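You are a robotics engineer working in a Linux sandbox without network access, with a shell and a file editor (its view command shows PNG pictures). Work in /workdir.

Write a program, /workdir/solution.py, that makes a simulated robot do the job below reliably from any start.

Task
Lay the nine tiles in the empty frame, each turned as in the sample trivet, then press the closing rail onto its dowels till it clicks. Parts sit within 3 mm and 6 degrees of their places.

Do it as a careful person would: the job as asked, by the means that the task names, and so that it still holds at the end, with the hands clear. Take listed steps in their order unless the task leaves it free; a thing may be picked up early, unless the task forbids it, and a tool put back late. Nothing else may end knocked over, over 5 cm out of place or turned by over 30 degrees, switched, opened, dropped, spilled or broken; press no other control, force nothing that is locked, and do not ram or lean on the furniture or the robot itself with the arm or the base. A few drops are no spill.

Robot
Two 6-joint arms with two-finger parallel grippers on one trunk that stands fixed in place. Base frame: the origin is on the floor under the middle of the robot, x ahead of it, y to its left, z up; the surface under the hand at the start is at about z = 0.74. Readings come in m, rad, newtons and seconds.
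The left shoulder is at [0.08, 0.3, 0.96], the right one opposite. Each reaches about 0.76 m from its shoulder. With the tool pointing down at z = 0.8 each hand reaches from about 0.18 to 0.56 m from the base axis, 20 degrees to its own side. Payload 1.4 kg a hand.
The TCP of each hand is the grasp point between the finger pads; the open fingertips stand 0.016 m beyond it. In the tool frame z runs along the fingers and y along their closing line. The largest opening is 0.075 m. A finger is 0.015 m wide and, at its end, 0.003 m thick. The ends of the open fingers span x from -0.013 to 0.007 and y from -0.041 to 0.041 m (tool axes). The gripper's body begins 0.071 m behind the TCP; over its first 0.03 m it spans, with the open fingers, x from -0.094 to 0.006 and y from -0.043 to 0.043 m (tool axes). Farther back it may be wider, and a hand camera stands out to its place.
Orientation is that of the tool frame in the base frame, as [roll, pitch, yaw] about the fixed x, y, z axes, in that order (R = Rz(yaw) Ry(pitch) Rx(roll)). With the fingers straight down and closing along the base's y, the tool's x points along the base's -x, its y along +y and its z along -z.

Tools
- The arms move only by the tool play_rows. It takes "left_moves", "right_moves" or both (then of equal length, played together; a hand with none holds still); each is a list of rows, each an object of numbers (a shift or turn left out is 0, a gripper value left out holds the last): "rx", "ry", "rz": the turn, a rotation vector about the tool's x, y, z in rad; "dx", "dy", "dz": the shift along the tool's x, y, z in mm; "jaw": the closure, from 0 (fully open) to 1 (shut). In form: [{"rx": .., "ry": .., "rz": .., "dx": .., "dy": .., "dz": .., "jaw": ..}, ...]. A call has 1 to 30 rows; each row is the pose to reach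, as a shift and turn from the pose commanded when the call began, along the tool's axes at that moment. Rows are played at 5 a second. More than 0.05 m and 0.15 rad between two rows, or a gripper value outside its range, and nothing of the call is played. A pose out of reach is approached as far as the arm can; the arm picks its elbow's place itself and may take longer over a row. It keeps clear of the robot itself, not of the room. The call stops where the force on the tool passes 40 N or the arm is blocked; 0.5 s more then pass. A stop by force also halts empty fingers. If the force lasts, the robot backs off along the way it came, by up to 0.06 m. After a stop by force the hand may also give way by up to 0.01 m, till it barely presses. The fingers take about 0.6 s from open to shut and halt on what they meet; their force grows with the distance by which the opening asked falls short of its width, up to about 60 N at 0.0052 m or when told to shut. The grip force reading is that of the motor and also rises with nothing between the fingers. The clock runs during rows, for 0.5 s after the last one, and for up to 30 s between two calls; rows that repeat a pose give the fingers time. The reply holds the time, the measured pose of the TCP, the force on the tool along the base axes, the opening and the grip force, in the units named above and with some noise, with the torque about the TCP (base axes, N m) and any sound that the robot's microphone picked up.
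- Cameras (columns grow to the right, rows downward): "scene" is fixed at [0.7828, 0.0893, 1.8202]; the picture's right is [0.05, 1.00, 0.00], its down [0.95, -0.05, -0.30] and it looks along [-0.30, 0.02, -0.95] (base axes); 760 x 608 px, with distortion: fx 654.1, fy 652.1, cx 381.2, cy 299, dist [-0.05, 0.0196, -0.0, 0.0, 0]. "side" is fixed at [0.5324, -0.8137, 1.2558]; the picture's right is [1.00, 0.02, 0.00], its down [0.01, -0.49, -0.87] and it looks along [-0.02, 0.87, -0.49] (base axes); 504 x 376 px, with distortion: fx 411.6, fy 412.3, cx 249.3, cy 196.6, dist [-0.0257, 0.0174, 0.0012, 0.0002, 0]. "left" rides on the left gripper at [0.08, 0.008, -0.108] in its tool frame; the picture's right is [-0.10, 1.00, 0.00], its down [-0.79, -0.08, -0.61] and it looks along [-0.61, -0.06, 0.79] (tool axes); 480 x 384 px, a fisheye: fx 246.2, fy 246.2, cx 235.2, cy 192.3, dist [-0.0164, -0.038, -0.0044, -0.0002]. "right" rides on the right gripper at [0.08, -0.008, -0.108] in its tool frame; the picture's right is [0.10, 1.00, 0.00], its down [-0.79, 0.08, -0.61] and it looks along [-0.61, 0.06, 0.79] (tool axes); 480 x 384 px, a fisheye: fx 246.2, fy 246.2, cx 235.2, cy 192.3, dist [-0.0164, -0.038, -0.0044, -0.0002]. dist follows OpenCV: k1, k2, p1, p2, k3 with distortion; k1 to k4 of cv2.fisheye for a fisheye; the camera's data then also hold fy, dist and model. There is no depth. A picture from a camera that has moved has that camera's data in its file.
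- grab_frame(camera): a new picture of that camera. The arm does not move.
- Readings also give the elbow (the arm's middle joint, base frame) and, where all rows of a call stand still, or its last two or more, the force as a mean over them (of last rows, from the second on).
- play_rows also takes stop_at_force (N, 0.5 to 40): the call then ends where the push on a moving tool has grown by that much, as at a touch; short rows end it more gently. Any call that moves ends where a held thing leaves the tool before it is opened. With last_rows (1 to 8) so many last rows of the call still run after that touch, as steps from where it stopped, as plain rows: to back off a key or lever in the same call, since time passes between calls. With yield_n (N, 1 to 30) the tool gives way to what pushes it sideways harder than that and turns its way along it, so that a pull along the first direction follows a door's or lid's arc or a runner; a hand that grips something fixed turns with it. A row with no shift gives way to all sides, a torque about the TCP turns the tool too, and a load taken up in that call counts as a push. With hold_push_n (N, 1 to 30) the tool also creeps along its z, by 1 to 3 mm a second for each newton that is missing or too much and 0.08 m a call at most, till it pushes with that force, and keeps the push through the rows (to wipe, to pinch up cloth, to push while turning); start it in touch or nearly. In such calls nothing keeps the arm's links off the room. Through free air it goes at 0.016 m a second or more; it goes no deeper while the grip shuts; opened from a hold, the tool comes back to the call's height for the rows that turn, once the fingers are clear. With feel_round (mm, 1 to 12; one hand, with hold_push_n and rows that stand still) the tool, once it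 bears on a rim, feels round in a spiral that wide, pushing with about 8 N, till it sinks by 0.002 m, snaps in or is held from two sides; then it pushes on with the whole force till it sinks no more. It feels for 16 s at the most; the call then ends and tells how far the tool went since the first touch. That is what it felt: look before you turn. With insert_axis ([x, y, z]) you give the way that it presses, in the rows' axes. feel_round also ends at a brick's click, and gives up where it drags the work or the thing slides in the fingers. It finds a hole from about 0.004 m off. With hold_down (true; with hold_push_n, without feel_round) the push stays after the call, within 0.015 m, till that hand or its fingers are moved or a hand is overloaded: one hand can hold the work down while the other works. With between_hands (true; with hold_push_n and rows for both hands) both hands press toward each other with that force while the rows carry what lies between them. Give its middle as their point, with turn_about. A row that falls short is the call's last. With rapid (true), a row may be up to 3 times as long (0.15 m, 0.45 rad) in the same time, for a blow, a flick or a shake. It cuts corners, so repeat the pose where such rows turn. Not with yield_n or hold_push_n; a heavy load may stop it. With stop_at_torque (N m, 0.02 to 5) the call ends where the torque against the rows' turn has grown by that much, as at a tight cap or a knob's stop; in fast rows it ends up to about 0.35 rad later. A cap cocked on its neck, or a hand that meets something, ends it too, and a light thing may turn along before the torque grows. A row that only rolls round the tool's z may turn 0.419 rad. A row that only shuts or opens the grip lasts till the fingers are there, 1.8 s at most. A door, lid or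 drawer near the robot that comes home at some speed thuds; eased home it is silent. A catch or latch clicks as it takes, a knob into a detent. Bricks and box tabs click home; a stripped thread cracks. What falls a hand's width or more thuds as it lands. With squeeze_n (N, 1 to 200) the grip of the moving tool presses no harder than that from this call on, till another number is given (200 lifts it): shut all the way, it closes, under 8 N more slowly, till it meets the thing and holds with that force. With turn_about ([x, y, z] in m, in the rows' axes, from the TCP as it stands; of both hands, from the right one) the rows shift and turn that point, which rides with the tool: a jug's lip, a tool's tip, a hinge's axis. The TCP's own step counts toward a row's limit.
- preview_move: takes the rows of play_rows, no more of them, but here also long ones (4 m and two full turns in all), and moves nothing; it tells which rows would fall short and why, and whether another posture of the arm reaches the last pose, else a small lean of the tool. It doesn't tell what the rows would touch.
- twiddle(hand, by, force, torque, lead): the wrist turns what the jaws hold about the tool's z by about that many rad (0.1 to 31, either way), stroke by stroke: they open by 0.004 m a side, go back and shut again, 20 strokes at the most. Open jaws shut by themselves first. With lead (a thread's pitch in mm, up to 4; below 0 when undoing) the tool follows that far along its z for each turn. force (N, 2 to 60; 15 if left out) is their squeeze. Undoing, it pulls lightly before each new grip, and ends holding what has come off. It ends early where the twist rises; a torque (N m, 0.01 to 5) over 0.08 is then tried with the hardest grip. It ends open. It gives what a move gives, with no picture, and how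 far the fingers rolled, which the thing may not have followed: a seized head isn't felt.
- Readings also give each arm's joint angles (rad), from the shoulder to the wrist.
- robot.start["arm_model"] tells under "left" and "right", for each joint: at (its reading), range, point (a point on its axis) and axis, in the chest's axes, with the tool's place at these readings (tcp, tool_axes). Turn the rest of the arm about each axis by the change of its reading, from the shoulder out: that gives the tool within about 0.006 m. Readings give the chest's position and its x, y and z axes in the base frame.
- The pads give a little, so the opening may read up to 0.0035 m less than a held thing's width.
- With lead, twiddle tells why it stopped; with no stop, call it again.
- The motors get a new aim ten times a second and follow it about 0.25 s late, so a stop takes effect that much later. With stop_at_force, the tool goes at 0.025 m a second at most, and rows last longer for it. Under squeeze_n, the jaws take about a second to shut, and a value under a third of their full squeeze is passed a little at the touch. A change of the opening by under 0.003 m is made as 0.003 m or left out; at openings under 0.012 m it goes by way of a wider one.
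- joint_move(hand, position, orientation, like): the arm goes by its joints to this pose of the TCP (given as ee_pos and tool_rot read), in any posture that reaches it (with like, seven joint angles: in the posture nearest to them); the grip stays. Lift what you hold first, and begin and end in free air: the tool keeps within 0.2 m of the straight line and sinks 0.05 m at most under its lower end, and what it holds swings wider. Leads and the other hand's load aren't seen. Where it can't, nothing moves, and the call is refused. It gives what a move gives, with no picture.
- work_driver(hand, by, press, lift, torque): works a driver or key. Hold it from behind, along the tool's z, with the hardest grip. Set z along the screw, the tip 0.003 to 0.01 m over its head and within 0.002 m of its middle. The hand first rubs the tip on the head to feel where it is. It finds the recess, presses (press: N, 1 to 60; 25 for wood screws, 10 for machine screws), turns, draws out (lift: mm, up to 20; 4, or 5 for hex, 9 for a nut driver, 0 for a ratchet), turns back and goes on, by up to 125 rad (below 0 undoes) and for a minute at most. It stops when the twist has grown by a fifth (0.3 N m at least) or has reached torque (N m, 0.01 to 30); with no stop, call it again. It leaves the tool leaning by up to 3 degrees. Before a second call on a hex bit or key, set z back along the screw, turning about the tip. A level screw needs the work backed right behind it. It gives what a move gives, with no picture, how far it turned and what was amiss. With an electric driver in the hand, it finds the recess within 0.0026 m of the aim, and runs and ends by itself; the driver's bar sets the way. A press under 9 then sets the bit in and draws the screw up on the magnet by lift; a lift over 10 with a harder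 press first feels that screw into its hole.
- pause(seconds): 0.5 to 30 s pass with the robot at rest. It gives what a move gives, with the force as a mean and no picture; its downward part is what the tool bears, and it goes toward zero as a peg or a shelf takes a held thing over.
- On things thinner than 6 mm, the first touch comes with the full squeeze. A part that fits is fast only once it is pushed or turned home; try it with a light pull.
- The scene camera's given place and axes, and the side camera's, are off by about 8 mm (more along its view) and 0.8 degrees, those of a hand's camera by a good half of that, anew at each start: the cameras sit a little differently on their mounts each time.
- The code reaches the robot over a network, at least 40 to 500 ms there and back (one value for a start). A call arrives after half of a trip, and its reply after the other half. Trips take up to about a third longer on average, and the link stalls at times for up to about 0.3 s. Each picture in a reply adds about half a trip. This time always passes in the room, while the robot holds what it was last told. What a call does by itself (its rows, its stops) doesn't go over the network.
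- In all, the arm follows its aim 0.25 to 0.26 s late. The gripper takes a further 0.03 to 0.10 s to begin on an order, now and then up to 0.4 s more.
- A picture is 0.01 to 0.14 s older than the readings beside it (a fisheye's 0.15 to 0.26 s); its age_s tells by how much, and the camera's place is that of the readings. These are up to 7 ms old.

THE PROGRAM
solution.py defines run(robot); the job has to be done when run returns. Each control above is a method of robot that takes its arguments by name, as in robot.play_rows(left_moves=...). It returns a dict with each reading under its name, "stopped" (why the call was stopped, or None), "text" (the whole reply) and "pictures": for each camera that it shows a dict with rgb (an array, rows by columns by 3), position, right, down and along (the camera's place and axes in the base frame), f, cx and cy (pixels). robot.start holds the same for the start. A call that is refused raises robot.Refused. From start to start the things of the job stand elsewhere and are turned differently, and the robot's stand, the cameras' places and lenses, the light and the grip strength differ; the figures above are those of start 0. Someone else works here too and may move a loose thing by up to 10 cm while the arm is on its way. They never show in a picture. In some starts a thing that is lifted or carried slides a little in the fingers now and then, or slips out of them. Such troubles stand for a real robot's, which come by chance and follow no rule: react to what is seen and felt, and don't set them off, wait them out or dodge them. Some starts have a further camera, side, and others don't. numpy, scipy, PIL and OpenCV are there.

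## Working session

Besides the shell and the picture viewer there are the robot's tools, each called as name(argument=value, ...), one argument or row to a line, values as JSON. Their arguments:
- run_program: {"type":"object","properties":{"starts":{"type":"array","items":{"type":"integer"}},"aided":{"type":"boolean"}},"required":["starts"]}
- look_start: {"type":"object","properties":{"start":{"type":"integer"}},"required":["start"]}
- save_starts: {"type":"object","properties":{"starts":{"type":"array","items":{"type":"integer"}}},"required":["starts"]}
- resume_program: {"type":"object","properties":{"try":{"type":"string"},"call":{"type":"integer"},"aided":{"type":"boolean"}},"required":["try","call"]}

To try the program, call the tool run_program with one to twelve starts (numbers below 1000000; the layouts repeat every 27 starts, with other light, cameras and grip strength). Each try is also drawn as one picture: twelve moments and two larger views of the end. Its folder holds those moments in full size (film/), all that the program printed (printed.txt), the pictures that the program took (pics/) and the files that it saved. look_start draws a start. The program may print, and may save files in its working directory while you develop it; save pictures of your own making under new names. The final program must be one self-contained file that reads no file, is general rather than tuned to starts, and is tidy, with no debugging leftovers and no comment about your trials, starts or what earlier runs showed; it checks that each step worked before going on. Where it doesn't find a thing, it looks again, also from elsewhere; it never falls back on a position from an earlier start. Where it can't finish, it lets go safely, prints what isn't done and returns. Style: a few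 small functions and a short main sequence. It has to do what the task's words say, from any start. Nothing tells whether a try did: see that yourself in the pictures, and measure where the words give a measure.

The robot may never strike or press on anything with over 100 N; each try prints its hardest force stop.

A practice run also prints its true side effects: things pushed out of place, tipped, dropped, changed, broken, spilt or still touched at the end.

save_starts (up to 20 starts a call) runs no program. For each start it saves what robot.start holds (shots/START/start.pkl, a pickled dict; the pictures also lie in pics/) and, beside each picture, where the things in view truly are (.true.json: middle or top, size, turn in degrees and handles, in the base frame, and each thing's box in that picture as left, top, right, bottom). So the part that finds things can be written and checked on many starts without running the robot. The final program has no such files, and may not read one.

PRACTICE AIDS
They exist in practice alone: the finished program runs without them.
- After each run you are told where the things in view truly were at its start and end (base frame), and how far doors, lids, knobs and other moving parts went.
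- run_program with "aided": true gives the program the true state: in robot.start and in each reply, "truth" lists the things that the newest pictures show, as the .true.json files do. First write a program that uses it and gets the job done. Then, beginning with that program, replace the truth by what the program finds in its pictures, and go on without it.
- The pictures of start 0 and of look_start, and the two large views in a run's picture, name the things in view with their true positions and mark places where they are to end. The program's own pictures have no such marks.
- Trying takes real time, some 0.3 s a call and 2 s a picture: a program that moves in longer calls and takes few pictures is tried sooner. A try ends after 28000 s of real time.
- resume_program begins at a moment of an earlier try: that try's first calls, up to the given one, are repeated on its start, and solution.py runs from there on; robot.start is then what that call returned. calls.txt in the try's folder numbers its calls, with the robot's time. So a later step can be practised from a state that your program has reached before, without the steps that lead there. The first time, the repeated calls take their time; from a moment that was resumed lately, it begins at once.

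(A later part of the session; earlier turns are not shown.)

```bash
cd /workdir; cat src/g_skills.py src/h_main.py src/z_dev.py
```

```text
# ---------------------------------------------------------------- looking with a hand

ROUGH = np.array([1.5 * MM, 1.5 * MM, 1.6 * MM, 2 * DEG, 2 * DEG, 1.5 * DEG])
FINE = np.array([0.7 * MM, 0.7 * MM, 1.3 * MM, 1.2 * DEG, 1.2 * DEG, 0.6 * DEG])
LENGTHWISE = np.array([0.7 * MM, 1.5 * MM, 1.4 * MM, 2 * DEG, 2 * DEG, 1.2 * DEG])
OVER_DOWELS = np.array([0.7 * MM, 0.7 * MM, 1.5 * MM, 0.7 * DEG, 1.5 * DEG, 0.35 * DEG])
IN_GRIP = np.array([0.01, 0.01, 0.005, 0.1, 0.1, 0.05])
AT_KNOWN_DEPTH = np.array([0.005, 0.002, 1e-5, 1e-4, 0.05, 0.03])
ON_A_DOWEL = np.array([0.15 * MM, 0.003, 0.002, 0.005, 0.02, 0.03])


def anchor(arm, view, known, seen):
    """Puts the arm's and the view's pose right, so that what was seen lies at its known pose."""
    error = known @ inv(seen)
    view.pose = error @ view.pose
    arm.correct(error @ arm.pose)


def see_frame(table, arm, view, besides=()):
    """Finds the frame in a hand's view and takes the hand's pose from it."""
    for half, swing in ((15 * MM, 3 * DEG), (0.12, 25 * DEG)):
        seen = locate(view, table.frame, besides, table.laid_things(), half, swing)
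        if seen is not None:
            break
    else:
        raise Failed('the frame does not show')
    if apart(seen, table.frame.pose) > 0.05 or abs(wrap(yaw_of(seen) - yaw_of(table.frame.pose))) > 9 * DEG:
        table.frame.pose = level(seen, TABLE + FLOOR)
    anchor(arm, view, table.frame.pose, seen)


def is_near(known, seen):
    """Whether the arm's errors alone can make a thing at the known pose show at the seen one."""
    miss = np.abs(difference(known, seen))
    return norm(miss[:2]) < 20 * MM and miss[2] < 14 * MM and norm(miss[3:5]) < 6 * DEG and miss[5] < 5 * DEG


def see_loose(table, arm, thing):
    """Finds a loose thing with the hand's camera and takes the hand's pose from it, if it lies as the map says."""
    view = arm.view()
    seen = locate(view, thing, table.things(thing), half=25 * MM, swing=8 * DEG)
    if seen is None or apply(seen, thing.shape.points)[:, 2].min() < TABLE - 20 * MM:
        table.loose.remove(thing)
        table.misses.append(thing.pose)
        table.find_loose(view)
        raise Failed(f'the {thing.shape.name} does not lie where it was')
    if is_near(thing.pose, seen):
        anchor(arm, view, thing.pose, seen)
    else:
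        thing.pose = seen


def see_held(table, step, view):
    """Measures how the thing sits in the fingers, and leaves it out of the view."""
    held = Thing(step.thing.shape, step.arm.pose @ inv(step.grip))
    seen = locate(view, held, table.things(step.thing), half=12 * MM, swing=0,
                  slack=AT_KNOWN_DEPTH if step.rested else IN_GRIP)
    if seen is None:
        raise Failed(f'the {held.shape.name} does not show in the fingers')
    step.grip = inv(seen) @ step.arm.pose
    view.hide_thing(Thing(held.shape, seen))


def look_while_holding(table, step):
    """The held thing's pose in the frame's axes, from a new picture."""
    view = step.arm.view()
    see_held(table, step, view)
    see_frame(table, step.arm, view)
    return inv(table.frame.pose) @ step.arm.pose @ inv(step.grip)


def view_of_frame(table, arm):
    view = arm.view()
    see_frame(table, arm, view)
    return view


def highest_corner(shape, pose, goal):
    """How far the highest corner of a thing's top is above its goal."""
    low, high = shape.boxes[0][:2]
    return apply(inv(goal) @ pose, list(itertools.product((low[0], high[0]), (low[1], high[1]), [0])))[:, 2].max()


def take_in(table, view, thing, cells):
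    """Measures a thing on the frame. It counts as put in if it is on a dowel, or lies flat in one of the cells."""
    others = table.things(thing)
    for half, swing in ((14 * MM, 6 * DEG), (40 * MM, 25 * DEG)):
        seen = locate(view, thing, others, half=half, swing=swing)
        if seen is not None:
            break
    else:
        return False
    thing.pose, flat = seen, table.resting(thing.shape, seen)
    if thing.shape is RAIL and off_seat(inv(table.frame.pose) @ seen).mean() < 8.5 * MM:
        thing.pose = fit(view, Thing(RAIL, above(table.frame.pose @ RAIL_SEAT, MM)), others, slack=ON_A_DOWEL)[0]
        cells = [None]
    elif thing.shape is not RAIL and highest_corner(thing.shape, seen, flat) < 4.5 * MM:
        thing.pose = fit(view, Thing(thing.shape, flat), others, slack=FLAT, scales=(1.4, 1, 1))[0]
        cells = [cell for cell in cells if table.suits(thing, cell)]
    else:
        cells = []
    if cells:
        table.adopt(thing, cells[0])
    return bool(cells)


def see_laid(table, arm, *cells):
    """Measures the tiles of these cells. One that does not lie in its cell counts as loose again."""
    view = view_of_frame(table, arm)
    for cell in cells:
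        tile = table.laid.pop(cell).moved(table.frame.pose)
        table.loose.append(tile)
        if not take_in(table, view, tile, [cell]):
            raise Failed(f'the {tile.shape.name} does not lie in its cell')
    return view


def see_rail(table, arm):
    """How far the rail is from home. If it is on neither dowel, it counts as loose again."""
    view, rail = view_of_frame(table, arm), table.rail.moved(table.frame.pose)
    table.rail = None
    table.loose.append(rail)
    if not take_in(table, view, rail, []) or off_seat(table.rail.pose).max() > COCKED:
        raise Failed('the rail is not on both its dowels')
    return off_seat(table.rail.pose).max()


def inspect(table, arms):
    """Looks closely at the foremost tiles and at all that strays on the frame."""
    choices = [tips_at(-0.13, -0.06, lean) for lean in DEG * np.array([5, 15, -5, 25])]
    arm, grip = reaching(table, arms, choices, np.eye(4))
    arm.set_gap(OPENING)
    approach(arm, table.frame.pose @ grip)
    try:
        view = see_laid(table, arm, *table.foremost())
        for thing in table.strays():
            take_in(table, view, thing, table.open_cells())
    finally:
        park(arm)


# ---------------------------------------------------------------- moving things

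def approach(arm, goal):
    arm.move(above(arm.pose, max(0, 0.86 - arm.pose[2, 3])), above(goal, max(0, 0.84 - goal[2, 3])), goal)


def park(arm):
    pose = shift(0.23, 0.44 * np.sign(arm.base[1]), 0.97) @ pointing(0)
    if not arm.is_at(pose, 20 * ROUGH):
        approach(arm, pose)


def topple_if_on_edge(table, step):
    """Tips the rail back onto its face, with a stroke across its top, if it stands on a narrow side."""
    arm, view = step.arm, step.arm.view()
    standing = Thing(RAIL_ON_EDGE, above(step.thing.pose, 6 * MM))
    seen = locate(view, standing, table.things(step.thing), half=25 * MM, swing=8 * DEG)
    if seen is not None and is_near(standing.pose, seen):
        anchor(arm, view, standing.pose, seen)
        touch = above(step.grip, grip_depth(step.grip))
        arm.set_gap(0, squeeze_n=10)
        arm.settle(above(standing.pose @ touch, 6 * MM), ROUGH)
        arm.move(*(standing.pose @ shift(0, y, -4 * MM) @ touch for y in (0, 17 * MM)), free=False)
        raise Failed('the rail stood on its edge')


def grasp(arm, shape):
    arm.set_gap(0, squeeze_n=30)
    if not -4.5 * MM < arm.gap - width_of(shape) < 2 * MM:
        raise Failed(f'the fingers did not close on the {shape.name}')


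def pick(table, step):
    arm, thing = step.arm, step.thing
    gaps = width_of(thing.shape) + MM * np.array([24, 18, 14, 10])
    gap = next((g for g in gaps if hand_room(table, thing.pose @ step.grip, g, thing) > 6 * MM), gaps[-1])
    arm.set_gap(OPENING)
    approach(arm, above(thing.pose @ step.grip, LIFT))
    if thing.shape is RAIL:
        topple_if_on_edge(table, step)
    see_loose(table, arm, thing)
    arm.move(above(thing.pose @ step.grip, 15 * MM))
    see_loose(table, arm, thing)
    arm.set_gap(gap)
    arm.settle(above(thing.pose @ step.grip, 13 * MM), ROUGH)
    arm.settle(thing.pose @ step.grip, ROUGH * [1, 1, 0.7, 1, 1, 1])
    if not arm.is_at(thing.pose @ step.grip, 2 * ROUGH):
        raise Failed(f'the fingers did not get down beside the {thing.shape.name}')
    grasp(arm, thing.shape)
    arm.load = step
    arm.move(above(arm.pose, LIFT))
    see_held(table, step, arm.view())


def release(table, step, play):
    step.thing.pose = table.resting(step.thing.shape, step.arm.pose @ inv(step.grip))
    step.arm.load = None
    step.arm.set_gap(width_of(step.thing.shape) + play)
    step.arm.move(above(step.arm.pose, LIFT))


def put_down(table, step):
    """Carries a thing to a spot on the table."""
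    if not step.arm.load:
        pick(table, step)
    step.arm.move(above(step.goal @ step.grip, LIFT))
    step.arm.move(above(step.goal @ step.grip, 9 * MM), above(step.goal @ step.grip, -3 * MM), free=False)
    release(table, step, 14 * MM)


def drag(table, step):
    """Slides a thing along with closed fingertips, which press on a tile or hook behind the rail."""
    arm, thing = step.arm, step.thing
    table.tried.append((arm, thing.pose @ step.grip))
    arm.set_gap(0, squeeze_n=10)
    approach(arm, above(thing.pose @ step.grip, 30 * MM))
    see_loose(table, arm, thing)
    arm.move(above(thing.pose @ step.grip, 10 * MM))
    see_loose(table, arm, thing)
    arm.settle(above(thing.pose @ step.grip, 5 * MM), 1.5 * ROUGH)
    sink = (0, 0, -6 * MM) if thing.shape is RAIL else (-8 * MM, 0, -18 * MM)
    press = shift(*apply(turn(z=arm.bearing(thing.pose)), sink))
    start, end = (press @ pose @ step.grip for pose in (thing.pose, step.goal))
    arm.move(start, *(shift(*part * (end - start)[:3, 3]) @ start for part in (1 / 3, 2 / 3, 1)), free=False)
    arm.move(above(arm.pose, LIFT))
    thing.pose = step.goal


def hover(table, step, height, tolerance):
    """Brings the held thing exactly over its goal in the frame."""
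    for _ in range(6):
        look_while_holding(table, step)
        goal = above(table.frame.pose @ step.goal, height) @ step.grip
        if step.arm.is_at(goal, 1.3 * tolerance):
            return
        step.arm.settle(goal, tolerance)


def lower_into(table, step, clearance, depth, enough, tolerance):
    """Lowers the held thing from its clearance to a depth over its goal, and tries anew where it lands on a rim."""
    arm = step.arm
    arm.move(above(table.frame.pose @ step.goal @ step.grip, LIFT - FLOOR))
    for _ in range(8):
        hover(table, step, clearance, tolerance)
        goal = above(table.frame.pose @ step.goal, depth) @ step.grip
        arm.move(goal)
        for _ in range(3):
            if arm.pose[2, 3] > goal[2, 3] + 1.2 * MM:
                arm.nudge(goal, tolerance)
        if highest_corner(step.thing.shape, look_while_holding(table, step), step.goal) < enough:
            return
        arm.move(above(goal, clearance - depth + 2 * MM))
    raise Failed(f'the {step.thing.shape.name} does not go in')


def lay_tile(table, step):
    pick(table, step)
    lower_into(table, step, 14 * MM, 0.4 * MM, 4 * MM, ROUGH if step.cell[1] else FINE)
    if step.cell[1]:
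        step.goal = shift(ROW_STOPS[step.cell[0]] + 0.5 * MM - step.goal[0, 3]) @ step.goal
        step.arm.settle(table.frame.pose @ step.goal @ step.grip, LENGTHWISE)
        hover(table, step, 0, LENGTHWISE)
    release(table, step, 8 * MM)
    table.adopt(step.thing, step.cell)
    see_laid(table, step.arm, step.cell)


def push_home(table, step):
    """Pushes a laid tile with two fingertips toward the back wall, till it is in line with its row."""
    arm, stop = step.arm, ROW_STOPS[step.cell[0]]

    def tile_at():
        return table.laid[step.cell].pose[:3, 3]

    def behind(x):
        return table.frame.pose @ shift(x, tile_at()[1], THICK) @ step.grip

    def pushed_to():
        return (inv(table.frame.pose) @ arm.pose @ inv(step.grip))[0, 3]

    arm.set_gap(24 * MM)
    approach(arm, above(behind(tile_at()[0] - 9 * MM), 18 * MM))
    see_laid(table, arm, step.cell)
    arm.settle(above(behind(tile_at()[0] - 7 * MM), 10 * MM), ROUGH)
    arm.settle(behind(tile_at()[0] - 6 * MM), ROUGH)
    slack = 0.0
    table.pushes.append(step.cell)
    for number in range(8):
        x = tile_at()[0]
        if table.shortfall(step.cell) < (0.6 if number else 0) * MM:
            break
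        if x < stop - 10 * MM:
            arm.move(behind(stop - 5 * MM + slack))
        else:
            arm.nudge(behind(stop + slack), LENGTHWISE)
        tile_at()[0] = max(x, pushed_to() - slack)
        see_laid(table, arm, step.cell)
        if tile_at()[0] > x + 1.5 * MM or pushed_to() - tile_at()[0] > slack:
            slack = pushed_to() - tile_at()[0]
    arm.move(shift(-8 * MM, 0, 4 * MM) @ arm.pose, shift(-10 * MM, 0, LIFT) @ arm.pose)
    see_laid(table, arm, step.cell)


def spread_row(table, step):
    """Opens the fingers between a row's outer tiles, which sets both against the walls."""
    arm, cells = step.arm, [(step.cell[0], 1), (step.cell[0], -1)]
    arm.set_gap(14 * MM)
    approach(arm, above(table.frame.pose @ step.grip, 20 * MM))
    see_laid(table, arm, *cells)
    arm.settle(above(table.frame.pose @ step.grip, 11 * MM), ROUGH)
    arm.settle(table.frame.pose @ step.grip, ROUGH * [1.5, 0.7, 0.8, 1, 1, 1])
    for gap in (36 * MM, 43 * MM, 49 * MM, 30 * MM):
        arm.set_gap(gap)
    arm.move(above(arm.pose, LIFT))
    for cell in cells:
        table.laid[cell].pose[1, 3] = cell[1] * PITCH
    see_laid(table, arm, *cells)


def rest_on_tiles(table, step):
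    """Rests the held rail on the tiles, which levels it in the fingers and tells how deep they hold it.

    Fingers that hold it deep would meet the tiles before the dowels enter, so they take it anew, higher up.
    """
    arm, rest = step.arm, shift(18 * MM, 0, THICK) @ step.goal
    for regrips_left in (2, 1, 0):
        step.rested = False
        arm.move(above(table.frame.pose @ rest @ step.grip, 12 * MM))
        look_while_holding(table, step)
        arm.move(above(table.frame.pose @ rest @ step.grip, -4 * MM), free=False)
        lying = level(look_while_holding(table, step), rest[2, 3])
        step.grip, step.rested = inv(table.frame.pose @ lying) @ arm.pose, True
        if grip_depth(step.grip) < 4.3 * MM or not regrips_left:
            break
        step.grip = above(step.grip, grip_depth(step.grip) - 2.5 * MM)
        arm.set_gap(27 * MM)
        arm.settle(table.frame.pose @ lying @ step.grip, ROUGH * [1, 1, 0.6, 1, 1, 1])
        grasp(arm, RAIL)
    arm.move(above(table.frame.pose @ rest @ step.grip, 8 * MM))


def set_rail(table, step):
    """Dabs the rail down over the dowels till both holes take them."""
    arm = step.arm
    pick(table, step)
    bearing = arm.bearing(table.frame.pose @ step.goal) - yaw_of(table.frame.pose)
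    step.goal = shift(*apply(turn(z=bearing), (-0.8 * MM, 0, 0))) @ step.goal
    for number in range(16):
        if number % 4 == 0:
            rest_on_tiles(table, step)
        hover(table, step, 15 * MM, OVER_DOWELS)
        goal = above(table.frame.pose @ step.goal, 3.5 * MM) @ step.grip
        arm.move(goal, free=False)
        if off_seat(look_while_holding(table, step)).max() < 8.5 * MM:
            release(table, step, 30 * MM)
            step.thing.pose = above(table.frame.pose @ RAIL_SEAT, 2 * MM)
            table.adopt(step.thing, None)
            return
        arm.move(above(goal, 14 * MM))
    raise Failed('the rail does not go onto its dowels')


def swing_rail(table, step):
    """Swings the rail's high end to and fro between half-open fingers, so that it drops onto its dowel."""
    arm = step.arm
    arm.set_gap(44 * MM)
    approach(arm, above(table.frame.pose @ step.grip, 15 * MM))
    view_of_frame(table, arm)
    arm.settle(table.frame.pose @ step.grip, ROUGH)
    arm.set_gap(27 * MM)
    for x in (4, 8, 0, -4, -8, 0):
        arm.settle(table.frame.pose @ shift(x * MM) @ step.grip, ROUGH)
    arm.move(above(arm.pose, LIFT))
    table.rail.pose = above(RAIL_SEAT, 2 * MM)


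def press_rail(table, step):
    """Presses on the rail with open fingers, harder each time, till it clicks."""
    arm = step.arm
    arm.set_gap(60 * MM)
    approach(arm, above(table.frame.pose @ step.grip, 35 * MM))
    see_rail(table, arm)
    for force in (21, 26, 30):
        arm.settle(above(table.frame.pose @ step.grip, 10 * MM), ROUGH)
        start = arm.joints
        arm.play([arm.aim] * 28, hold_push_n=force)
        table.clicked |= any(sound in arm.reading['text'] for sound in ('snap', 'click'))
        arm.jump(start)
        arm.move(above(table.frame.pose @ step.grip, 35 * MM))
        if see_rail(table, arm) < 2 * MM and table.clicked:
            table.closed = True
            return
    raise Failed('the rail does not click home')


# ---------------------------------------------------------------- the job

LOOKOUTS = [(0.34, 0.3, 0), (0.3, 0.3, 60 * DEG), (0.28, 0.2, -60 * DEG), (0.36, 0.08, -10 * DEG)]


def scene_view(robot):
    picture = robot.grab_frame(camera='scene')['pictures']['scene']
    return View(picture, camera_pose(picture))


def views(robot, arms):
    """Views of the table: from the fixed camera and then, for as long as more are wanted, from the hands too."""
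    for arm in arms:
        park(arm)
    yield scene_view(robot)
    for arm in arms:
        side = np.sign(arm.base[1])
        for x, y, heading in LOOKOUTS:
            pose = shift(x, side * y, 0.92) @ turn(z=side * heading) @ pointing(0)
            if arm.reaches(pose):
                approach(arm, pose)
                yield scene_view(robot)
                yield arm.view()
        park(arm)


def calibrate(table, arm):
    """Measures how the camera sits on the hand, and lets the arm learn its errors from views of the frame."""
    toward, good_views = arm.bearing(table.frame.pose), 0
    arm.set_gap(OPENING)
    for number, (heading, lean, back) in enumerate(((-0.5, 0.45, 0.12), (-1.4, 0.2, 0.14), (0, 0.4, 0.18), (-1, 0.5, 0.1))):
        pose = level(table.frame.pose, 0.85) @ turn(z=toward) @ shift(-back) @ turn(z=heading * toward) @ pointing(lean)
        for _ in range(8):
            if not arm.reaches(pose):
                pose = shift(-0.02 * np.cos(toward), -0.02 * np.sin(toward)) @ pose
        with suppress(Failed):
            approach(arm, pose)
            arm.measure_mount()
            if arm.contrast > 0.6 or number > 1:
                view_of_frame(table, arm)
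                good_views += 1
        if good_views == 2:
            break
    park(arm)


def get_ready(robot, table, arms):
    for arm in arms:
        arm.jump(arm.joints)
    if not any(table.find_frame(view) and table.find_sample(view) for view in views(robot, arms)):
        raise Failed('the frame or the sample does not show')
    for arm in arms:
        park(arm)
    for arm in arms:
        calibrate(table, arm)


def next_step(robot, table, arms):
    """What is to do next. Before anything is fetched, the table is looked over anew."""
    step = None if table.disturbed else closing_step(table, arms) or mending_step(table, arms)
    for number, view in enumerate(() if step else views(robot, arms)):
        table.find_frame(view)
        table.find_loose(view, thorough=number > 0)
        if table.strays() or not table.open_cells() or table.disturbed and table.laid:
            inspect(table, arms)
        table.disturbed = False
        step = closing_step(table, arms) or mending_step(table, arms) or moving_step(table, arms)
        if step:
            break
    return step


def let_go(table, arm):
    """Sets down what the hand still holds, notes where a thing that it lost may lie, and takes the hand away."""
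    step = arm.load
    if step:
        step.thing.pose = table.resting(step.thing.shape, arm.pose @ inv(step.grip))
        with suppress(Failed):
            arm.move(above(arm.pose, max(0, TABLE + 0.07 - arm.pose[2, 3])))
            if arm.gap > width_of(step.thing.shape) - 5 * MM:
                spots = sorted(free_spots(table, step.thing), key=lambda spot: apart(spot, arm.pose))
                spots = [spot for spot in spots if arm.reaches(spot @ step.grip, above(spot @ step.grip, LIFT))]
                put_down(table, replace(step, goal=(spots or [step.thing.pose])[0]))
    arm.load = None
    with suppress(Failed):
        arm.set_gap(min(OPENING, arm.gap + 8 * MM))
        park(arm)
        arm.jump(arm.joints)


def do_next_step(robot, table, arms):
    """Does one step. After a mishap the hands are cleared, so that the next step can start afresh."""
    step = None
    try:
        step = next_step(robot, table, arms)
        if step is None:
            raise Failed('nothing that is needed is in sight and in reach')
        for arm in arms:
            if arm is not step.arm:
                park(arm)
        step.skill(table, step)
    except Failed as mishap:
        print(f'Trying again: {mishap}.')
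        table.disturbed, table.mishaps = True, table.mishaps + 1
        if step:
            table.tried.append((step.arm, step.thing.pose @ step.grip))
        for arm in arms:
            let_go(table, arm)


def run(robot):
    arms, table = [Arm(robot, name) for name in ('right', 'left')], Table()
    try:
        get_ready(robot, table, arms)
        for _ in range(90):
            if not table.clicked and table.mishaps < 16:
                do_next_step(robot, table, arms)
    except Failed as reason:
        print(f'Stopping: {reason}.')
    for arm in arms:
        let_go(table, arm)
    if not table.closed:
        print(f'Not done: {len(CELLS) - len(table.laid)} of the tiles are not laid, and the rail is not seen to be home.')


# ================= development harness
import pickle,time,traceback,os
LOG=[];PICS=[];NOW=[0,0];TRUTH=[None];LIMIT=[1700]
np.set_printoptions(precision=1,suppress=True,linewidth=220)
def say(*a): print('%5.0f'%NOW[0],*a)
def six(T): return '[%.1f %.1f %.1f | %.1f %.1f %.1f]'%tuple(twist(T)/[MM,MM,MM,DEG,DEG,DEG])
def flat(T): return '(%.1f %.1f %.1f y%.1f t%.1f)'%(*T[:3,3]/MM,yaw_of(T)/DEG,tilt_of(T)/DEG)
class Spy:
    def __init__(s,r): s.r=r;s.start=r.start;s.Refused=r.Refused
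    def __getattr__(s,n):
        def call(**k):
            r=getattr(s.r,n)(**k);NOW[1]+=1
            if 't' in r: NOW[0]=r['t']
            if 'truth' in r and n=='grab_frame': TRUTH[0]=r['truth'];LOG.append(('truth',NOW[1],r['truth']))
            for c in r.get('pictures',{}).values():
                c['n']=len(PICS);PICS.append({**c,'rgb':cv2.imencode('.png',c['rgb'])[1],'t':NOW[0],'call':NOW[1]})
            if n!='grab_frame':
                extra=[l for l in r['text'].split('\n') if not l.startswith(("t:","left_","right_","chest")) and "joints allow" not in l]
                extra=[l for l in extra if not l.startswith('stops so far')]
                if extra: say('   TEXT',NOW[1],extra)
                LOG.append(('call',NOW[1],n,{a:b for a,b in r.items() if a not in('text','pictures','truth')}))
            return r
        return call
def pack(ts): return [(t.shape.name,t.pose.copy()) for t in ts]
def wrapf(name,before=None,after=None):
    f=globals()[name]
    def g(*a,**k):
        if before: before(*a,**k)
        r=f(*a,**k)
        if after: after(r,*a,**k)
        return r
    globals()[name]=g
AG=[0]
wrapf('fit',after=lambda r,*a,**k:AG.__setitem__(0,r[1]))
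def _loc(r,view,thing,others=(),riders=(),half=15*MM,swing=6*DEG,slack=FREE,**k):
    LOG.append(('locate',view.picture['n'],view.pose.copy(),np.packbits(view.clear>0),pack([thing]),pack(others),pack(riders),half,swing,slack,r,AG[0],k))
    say('    p%d'%view.picture['n'],thing.shape.name,'ag %.2f'%AG[0],'NOT FOUND' if r is None else six(inv(thing.pose)@r))
wrapf('locate',after=_loc)
def _anchor(arm,view,known,seen): LOG.append(('anchor',arm.name,arm.joints.copy(),known@inv(seen)@arm.pose,NOW[0]))
wrapf('anchor',before=_anchor)
def _step(s,robot,table,arms):
    say('MAP frame',flat(table.frame.pose),'missing',[table.missing(x) for x in TILES+[RAIL]],'call',NOW[1])
    LOG.append(('map',NOW[1],pickle.dumps((pack(table.things()),table.easel.pose,{c:(t.shape.name,t.pose) for c,t in table.laid.items()}))))
    if isinstance(s,Step): say('STEP',s.skill.__name__,s.arm.name,s.thing.shape.name,flat(s.thing.pose),'lean %.0f'%(180-tilt_of(s.grip)/DEG),'->',s.cell,flat(s.goal) if s.goal is not None else '')
wrapf('next_step',after=_step)
STATES={}
def _state(robot,table,arms):
    def name(x): return x.shape.name,x.pose.copy()
    STATES[NOW[1]]=pickle.dumps(([{k:v for k,v in a.__dict__.items() if k not in('robot','reading','load')} for a in arms],name(table.frame),table.easel.pose,{c:(s.name,k) for c,(s,k) in table.pattern.items()},[name(x) for x in table.loose],{c:name(x) for c,x in table.laid.items()},table.rail and name(table.rail)))
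    say('STATE at call',NOW[1])
    if NOW[0]>LIMIT[0]: raise Failed('dev time limit')
wrapf('do_next_step',before=_state)
def restore(robot,blob):
    A,f,e,p,lo,la,r=pickle.loads(blob);SH={s.name:s for s in TILES+[RAIL,FRAME]};arms=[]
    for d in A:
        a=Arm.__new__(Arm);a.__dict__.update(d);a.robot=robot;a.load=None;arms.append(a)
    T=lambda x:Thing(SH[x[0]],x[1])
    t=Table();t.frame=T(f);t.easel=Thing(EASEL,e);t.pattern={c:(SH[n],k) for c,(n,k) in p.items()};t.loose=[T(x) for x in lo];t.laid={c:T(x) for c,x in la.items()};t.rail=r and T(r)
    for a in arms: a.call('pause',seconds=0.5)
    return t,arms
wrapf('see_held',after=lambda r,table,step,view:say('   grip',flat(step.grip@shift(z=TIP)),'gap %.1f'%(step.arm.gap/MM),'F',step.arm.reading[step.arm.name+'_grip_force']))
wrapf('look_while_holding',after=lambda r,table,step:say('   held vs goal',(difference(r,step.goal)/[MM,MM,MM,DEG,DEG,DEG])))
wrapf('see_laid',after=lambda r,table,arm,*cells:say('   tile',*[flat(table.laid[c].pose) for c in cells],'tips',(inv(table.frame.pose)@arm.pose@shift(z=TIP))[:3,3]/MM))
wrapf('see_rail',after=lambda r,table,arm:say('   rail',flat(table.rail.pose),'off %.1f'%(r/MM)))
def ends(p): return (apply(inv(RAIL_SEAT)@p,[(DOWEL,0,0),(-DOWEL,0,0)])[::1 if (inv(RAIL_SEAT)@p)[0,0]>0 else -1]-[(DOWEL,0,0),(-DOWEL,0,0)]).ravel()/MM
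wrapf('off_seat',after=lambda r,p:say('   SEAT',ends(p),r/MM))
wrapf('find_mount',after=lambda r,p,n,g:say('mount',(r[0]-n)[:3,3]/MM,'%.2f'%r[1]))
wrapf('calibrate',after=lambda r,t,arm:say('bias',arm.bias[:3]/MM,arm.bias[3:]/DEG))
_sg=Arm.set_gap
def _set_gap(a,g,**k):
    _sg(a,g,**k)
    if 33*MM<g<52*MM: say('   gap asked %.1f got %.1f F %.1f'%(g/MM,a.gap/MM,a.reading[a.name+'_grip_force']))
Arm.set_gap=_set_gap
_run=run
def run(robot):
    try: _run(Spy(robot))
    finally: print('\n'*3+' '*1500);pickle.dump((robot.start,LOG,PICS),open('log.pkl','wb'));pickle.dump(STATES,open('states.pkl','wb'))
```

```bash
cd /workdir; ./build.sh solution.py src/z_dev.py; python3 -c "import ast;ast.parse(open('solution.py').read())"; cp -r src src_v6
```

```text
(no output)
```

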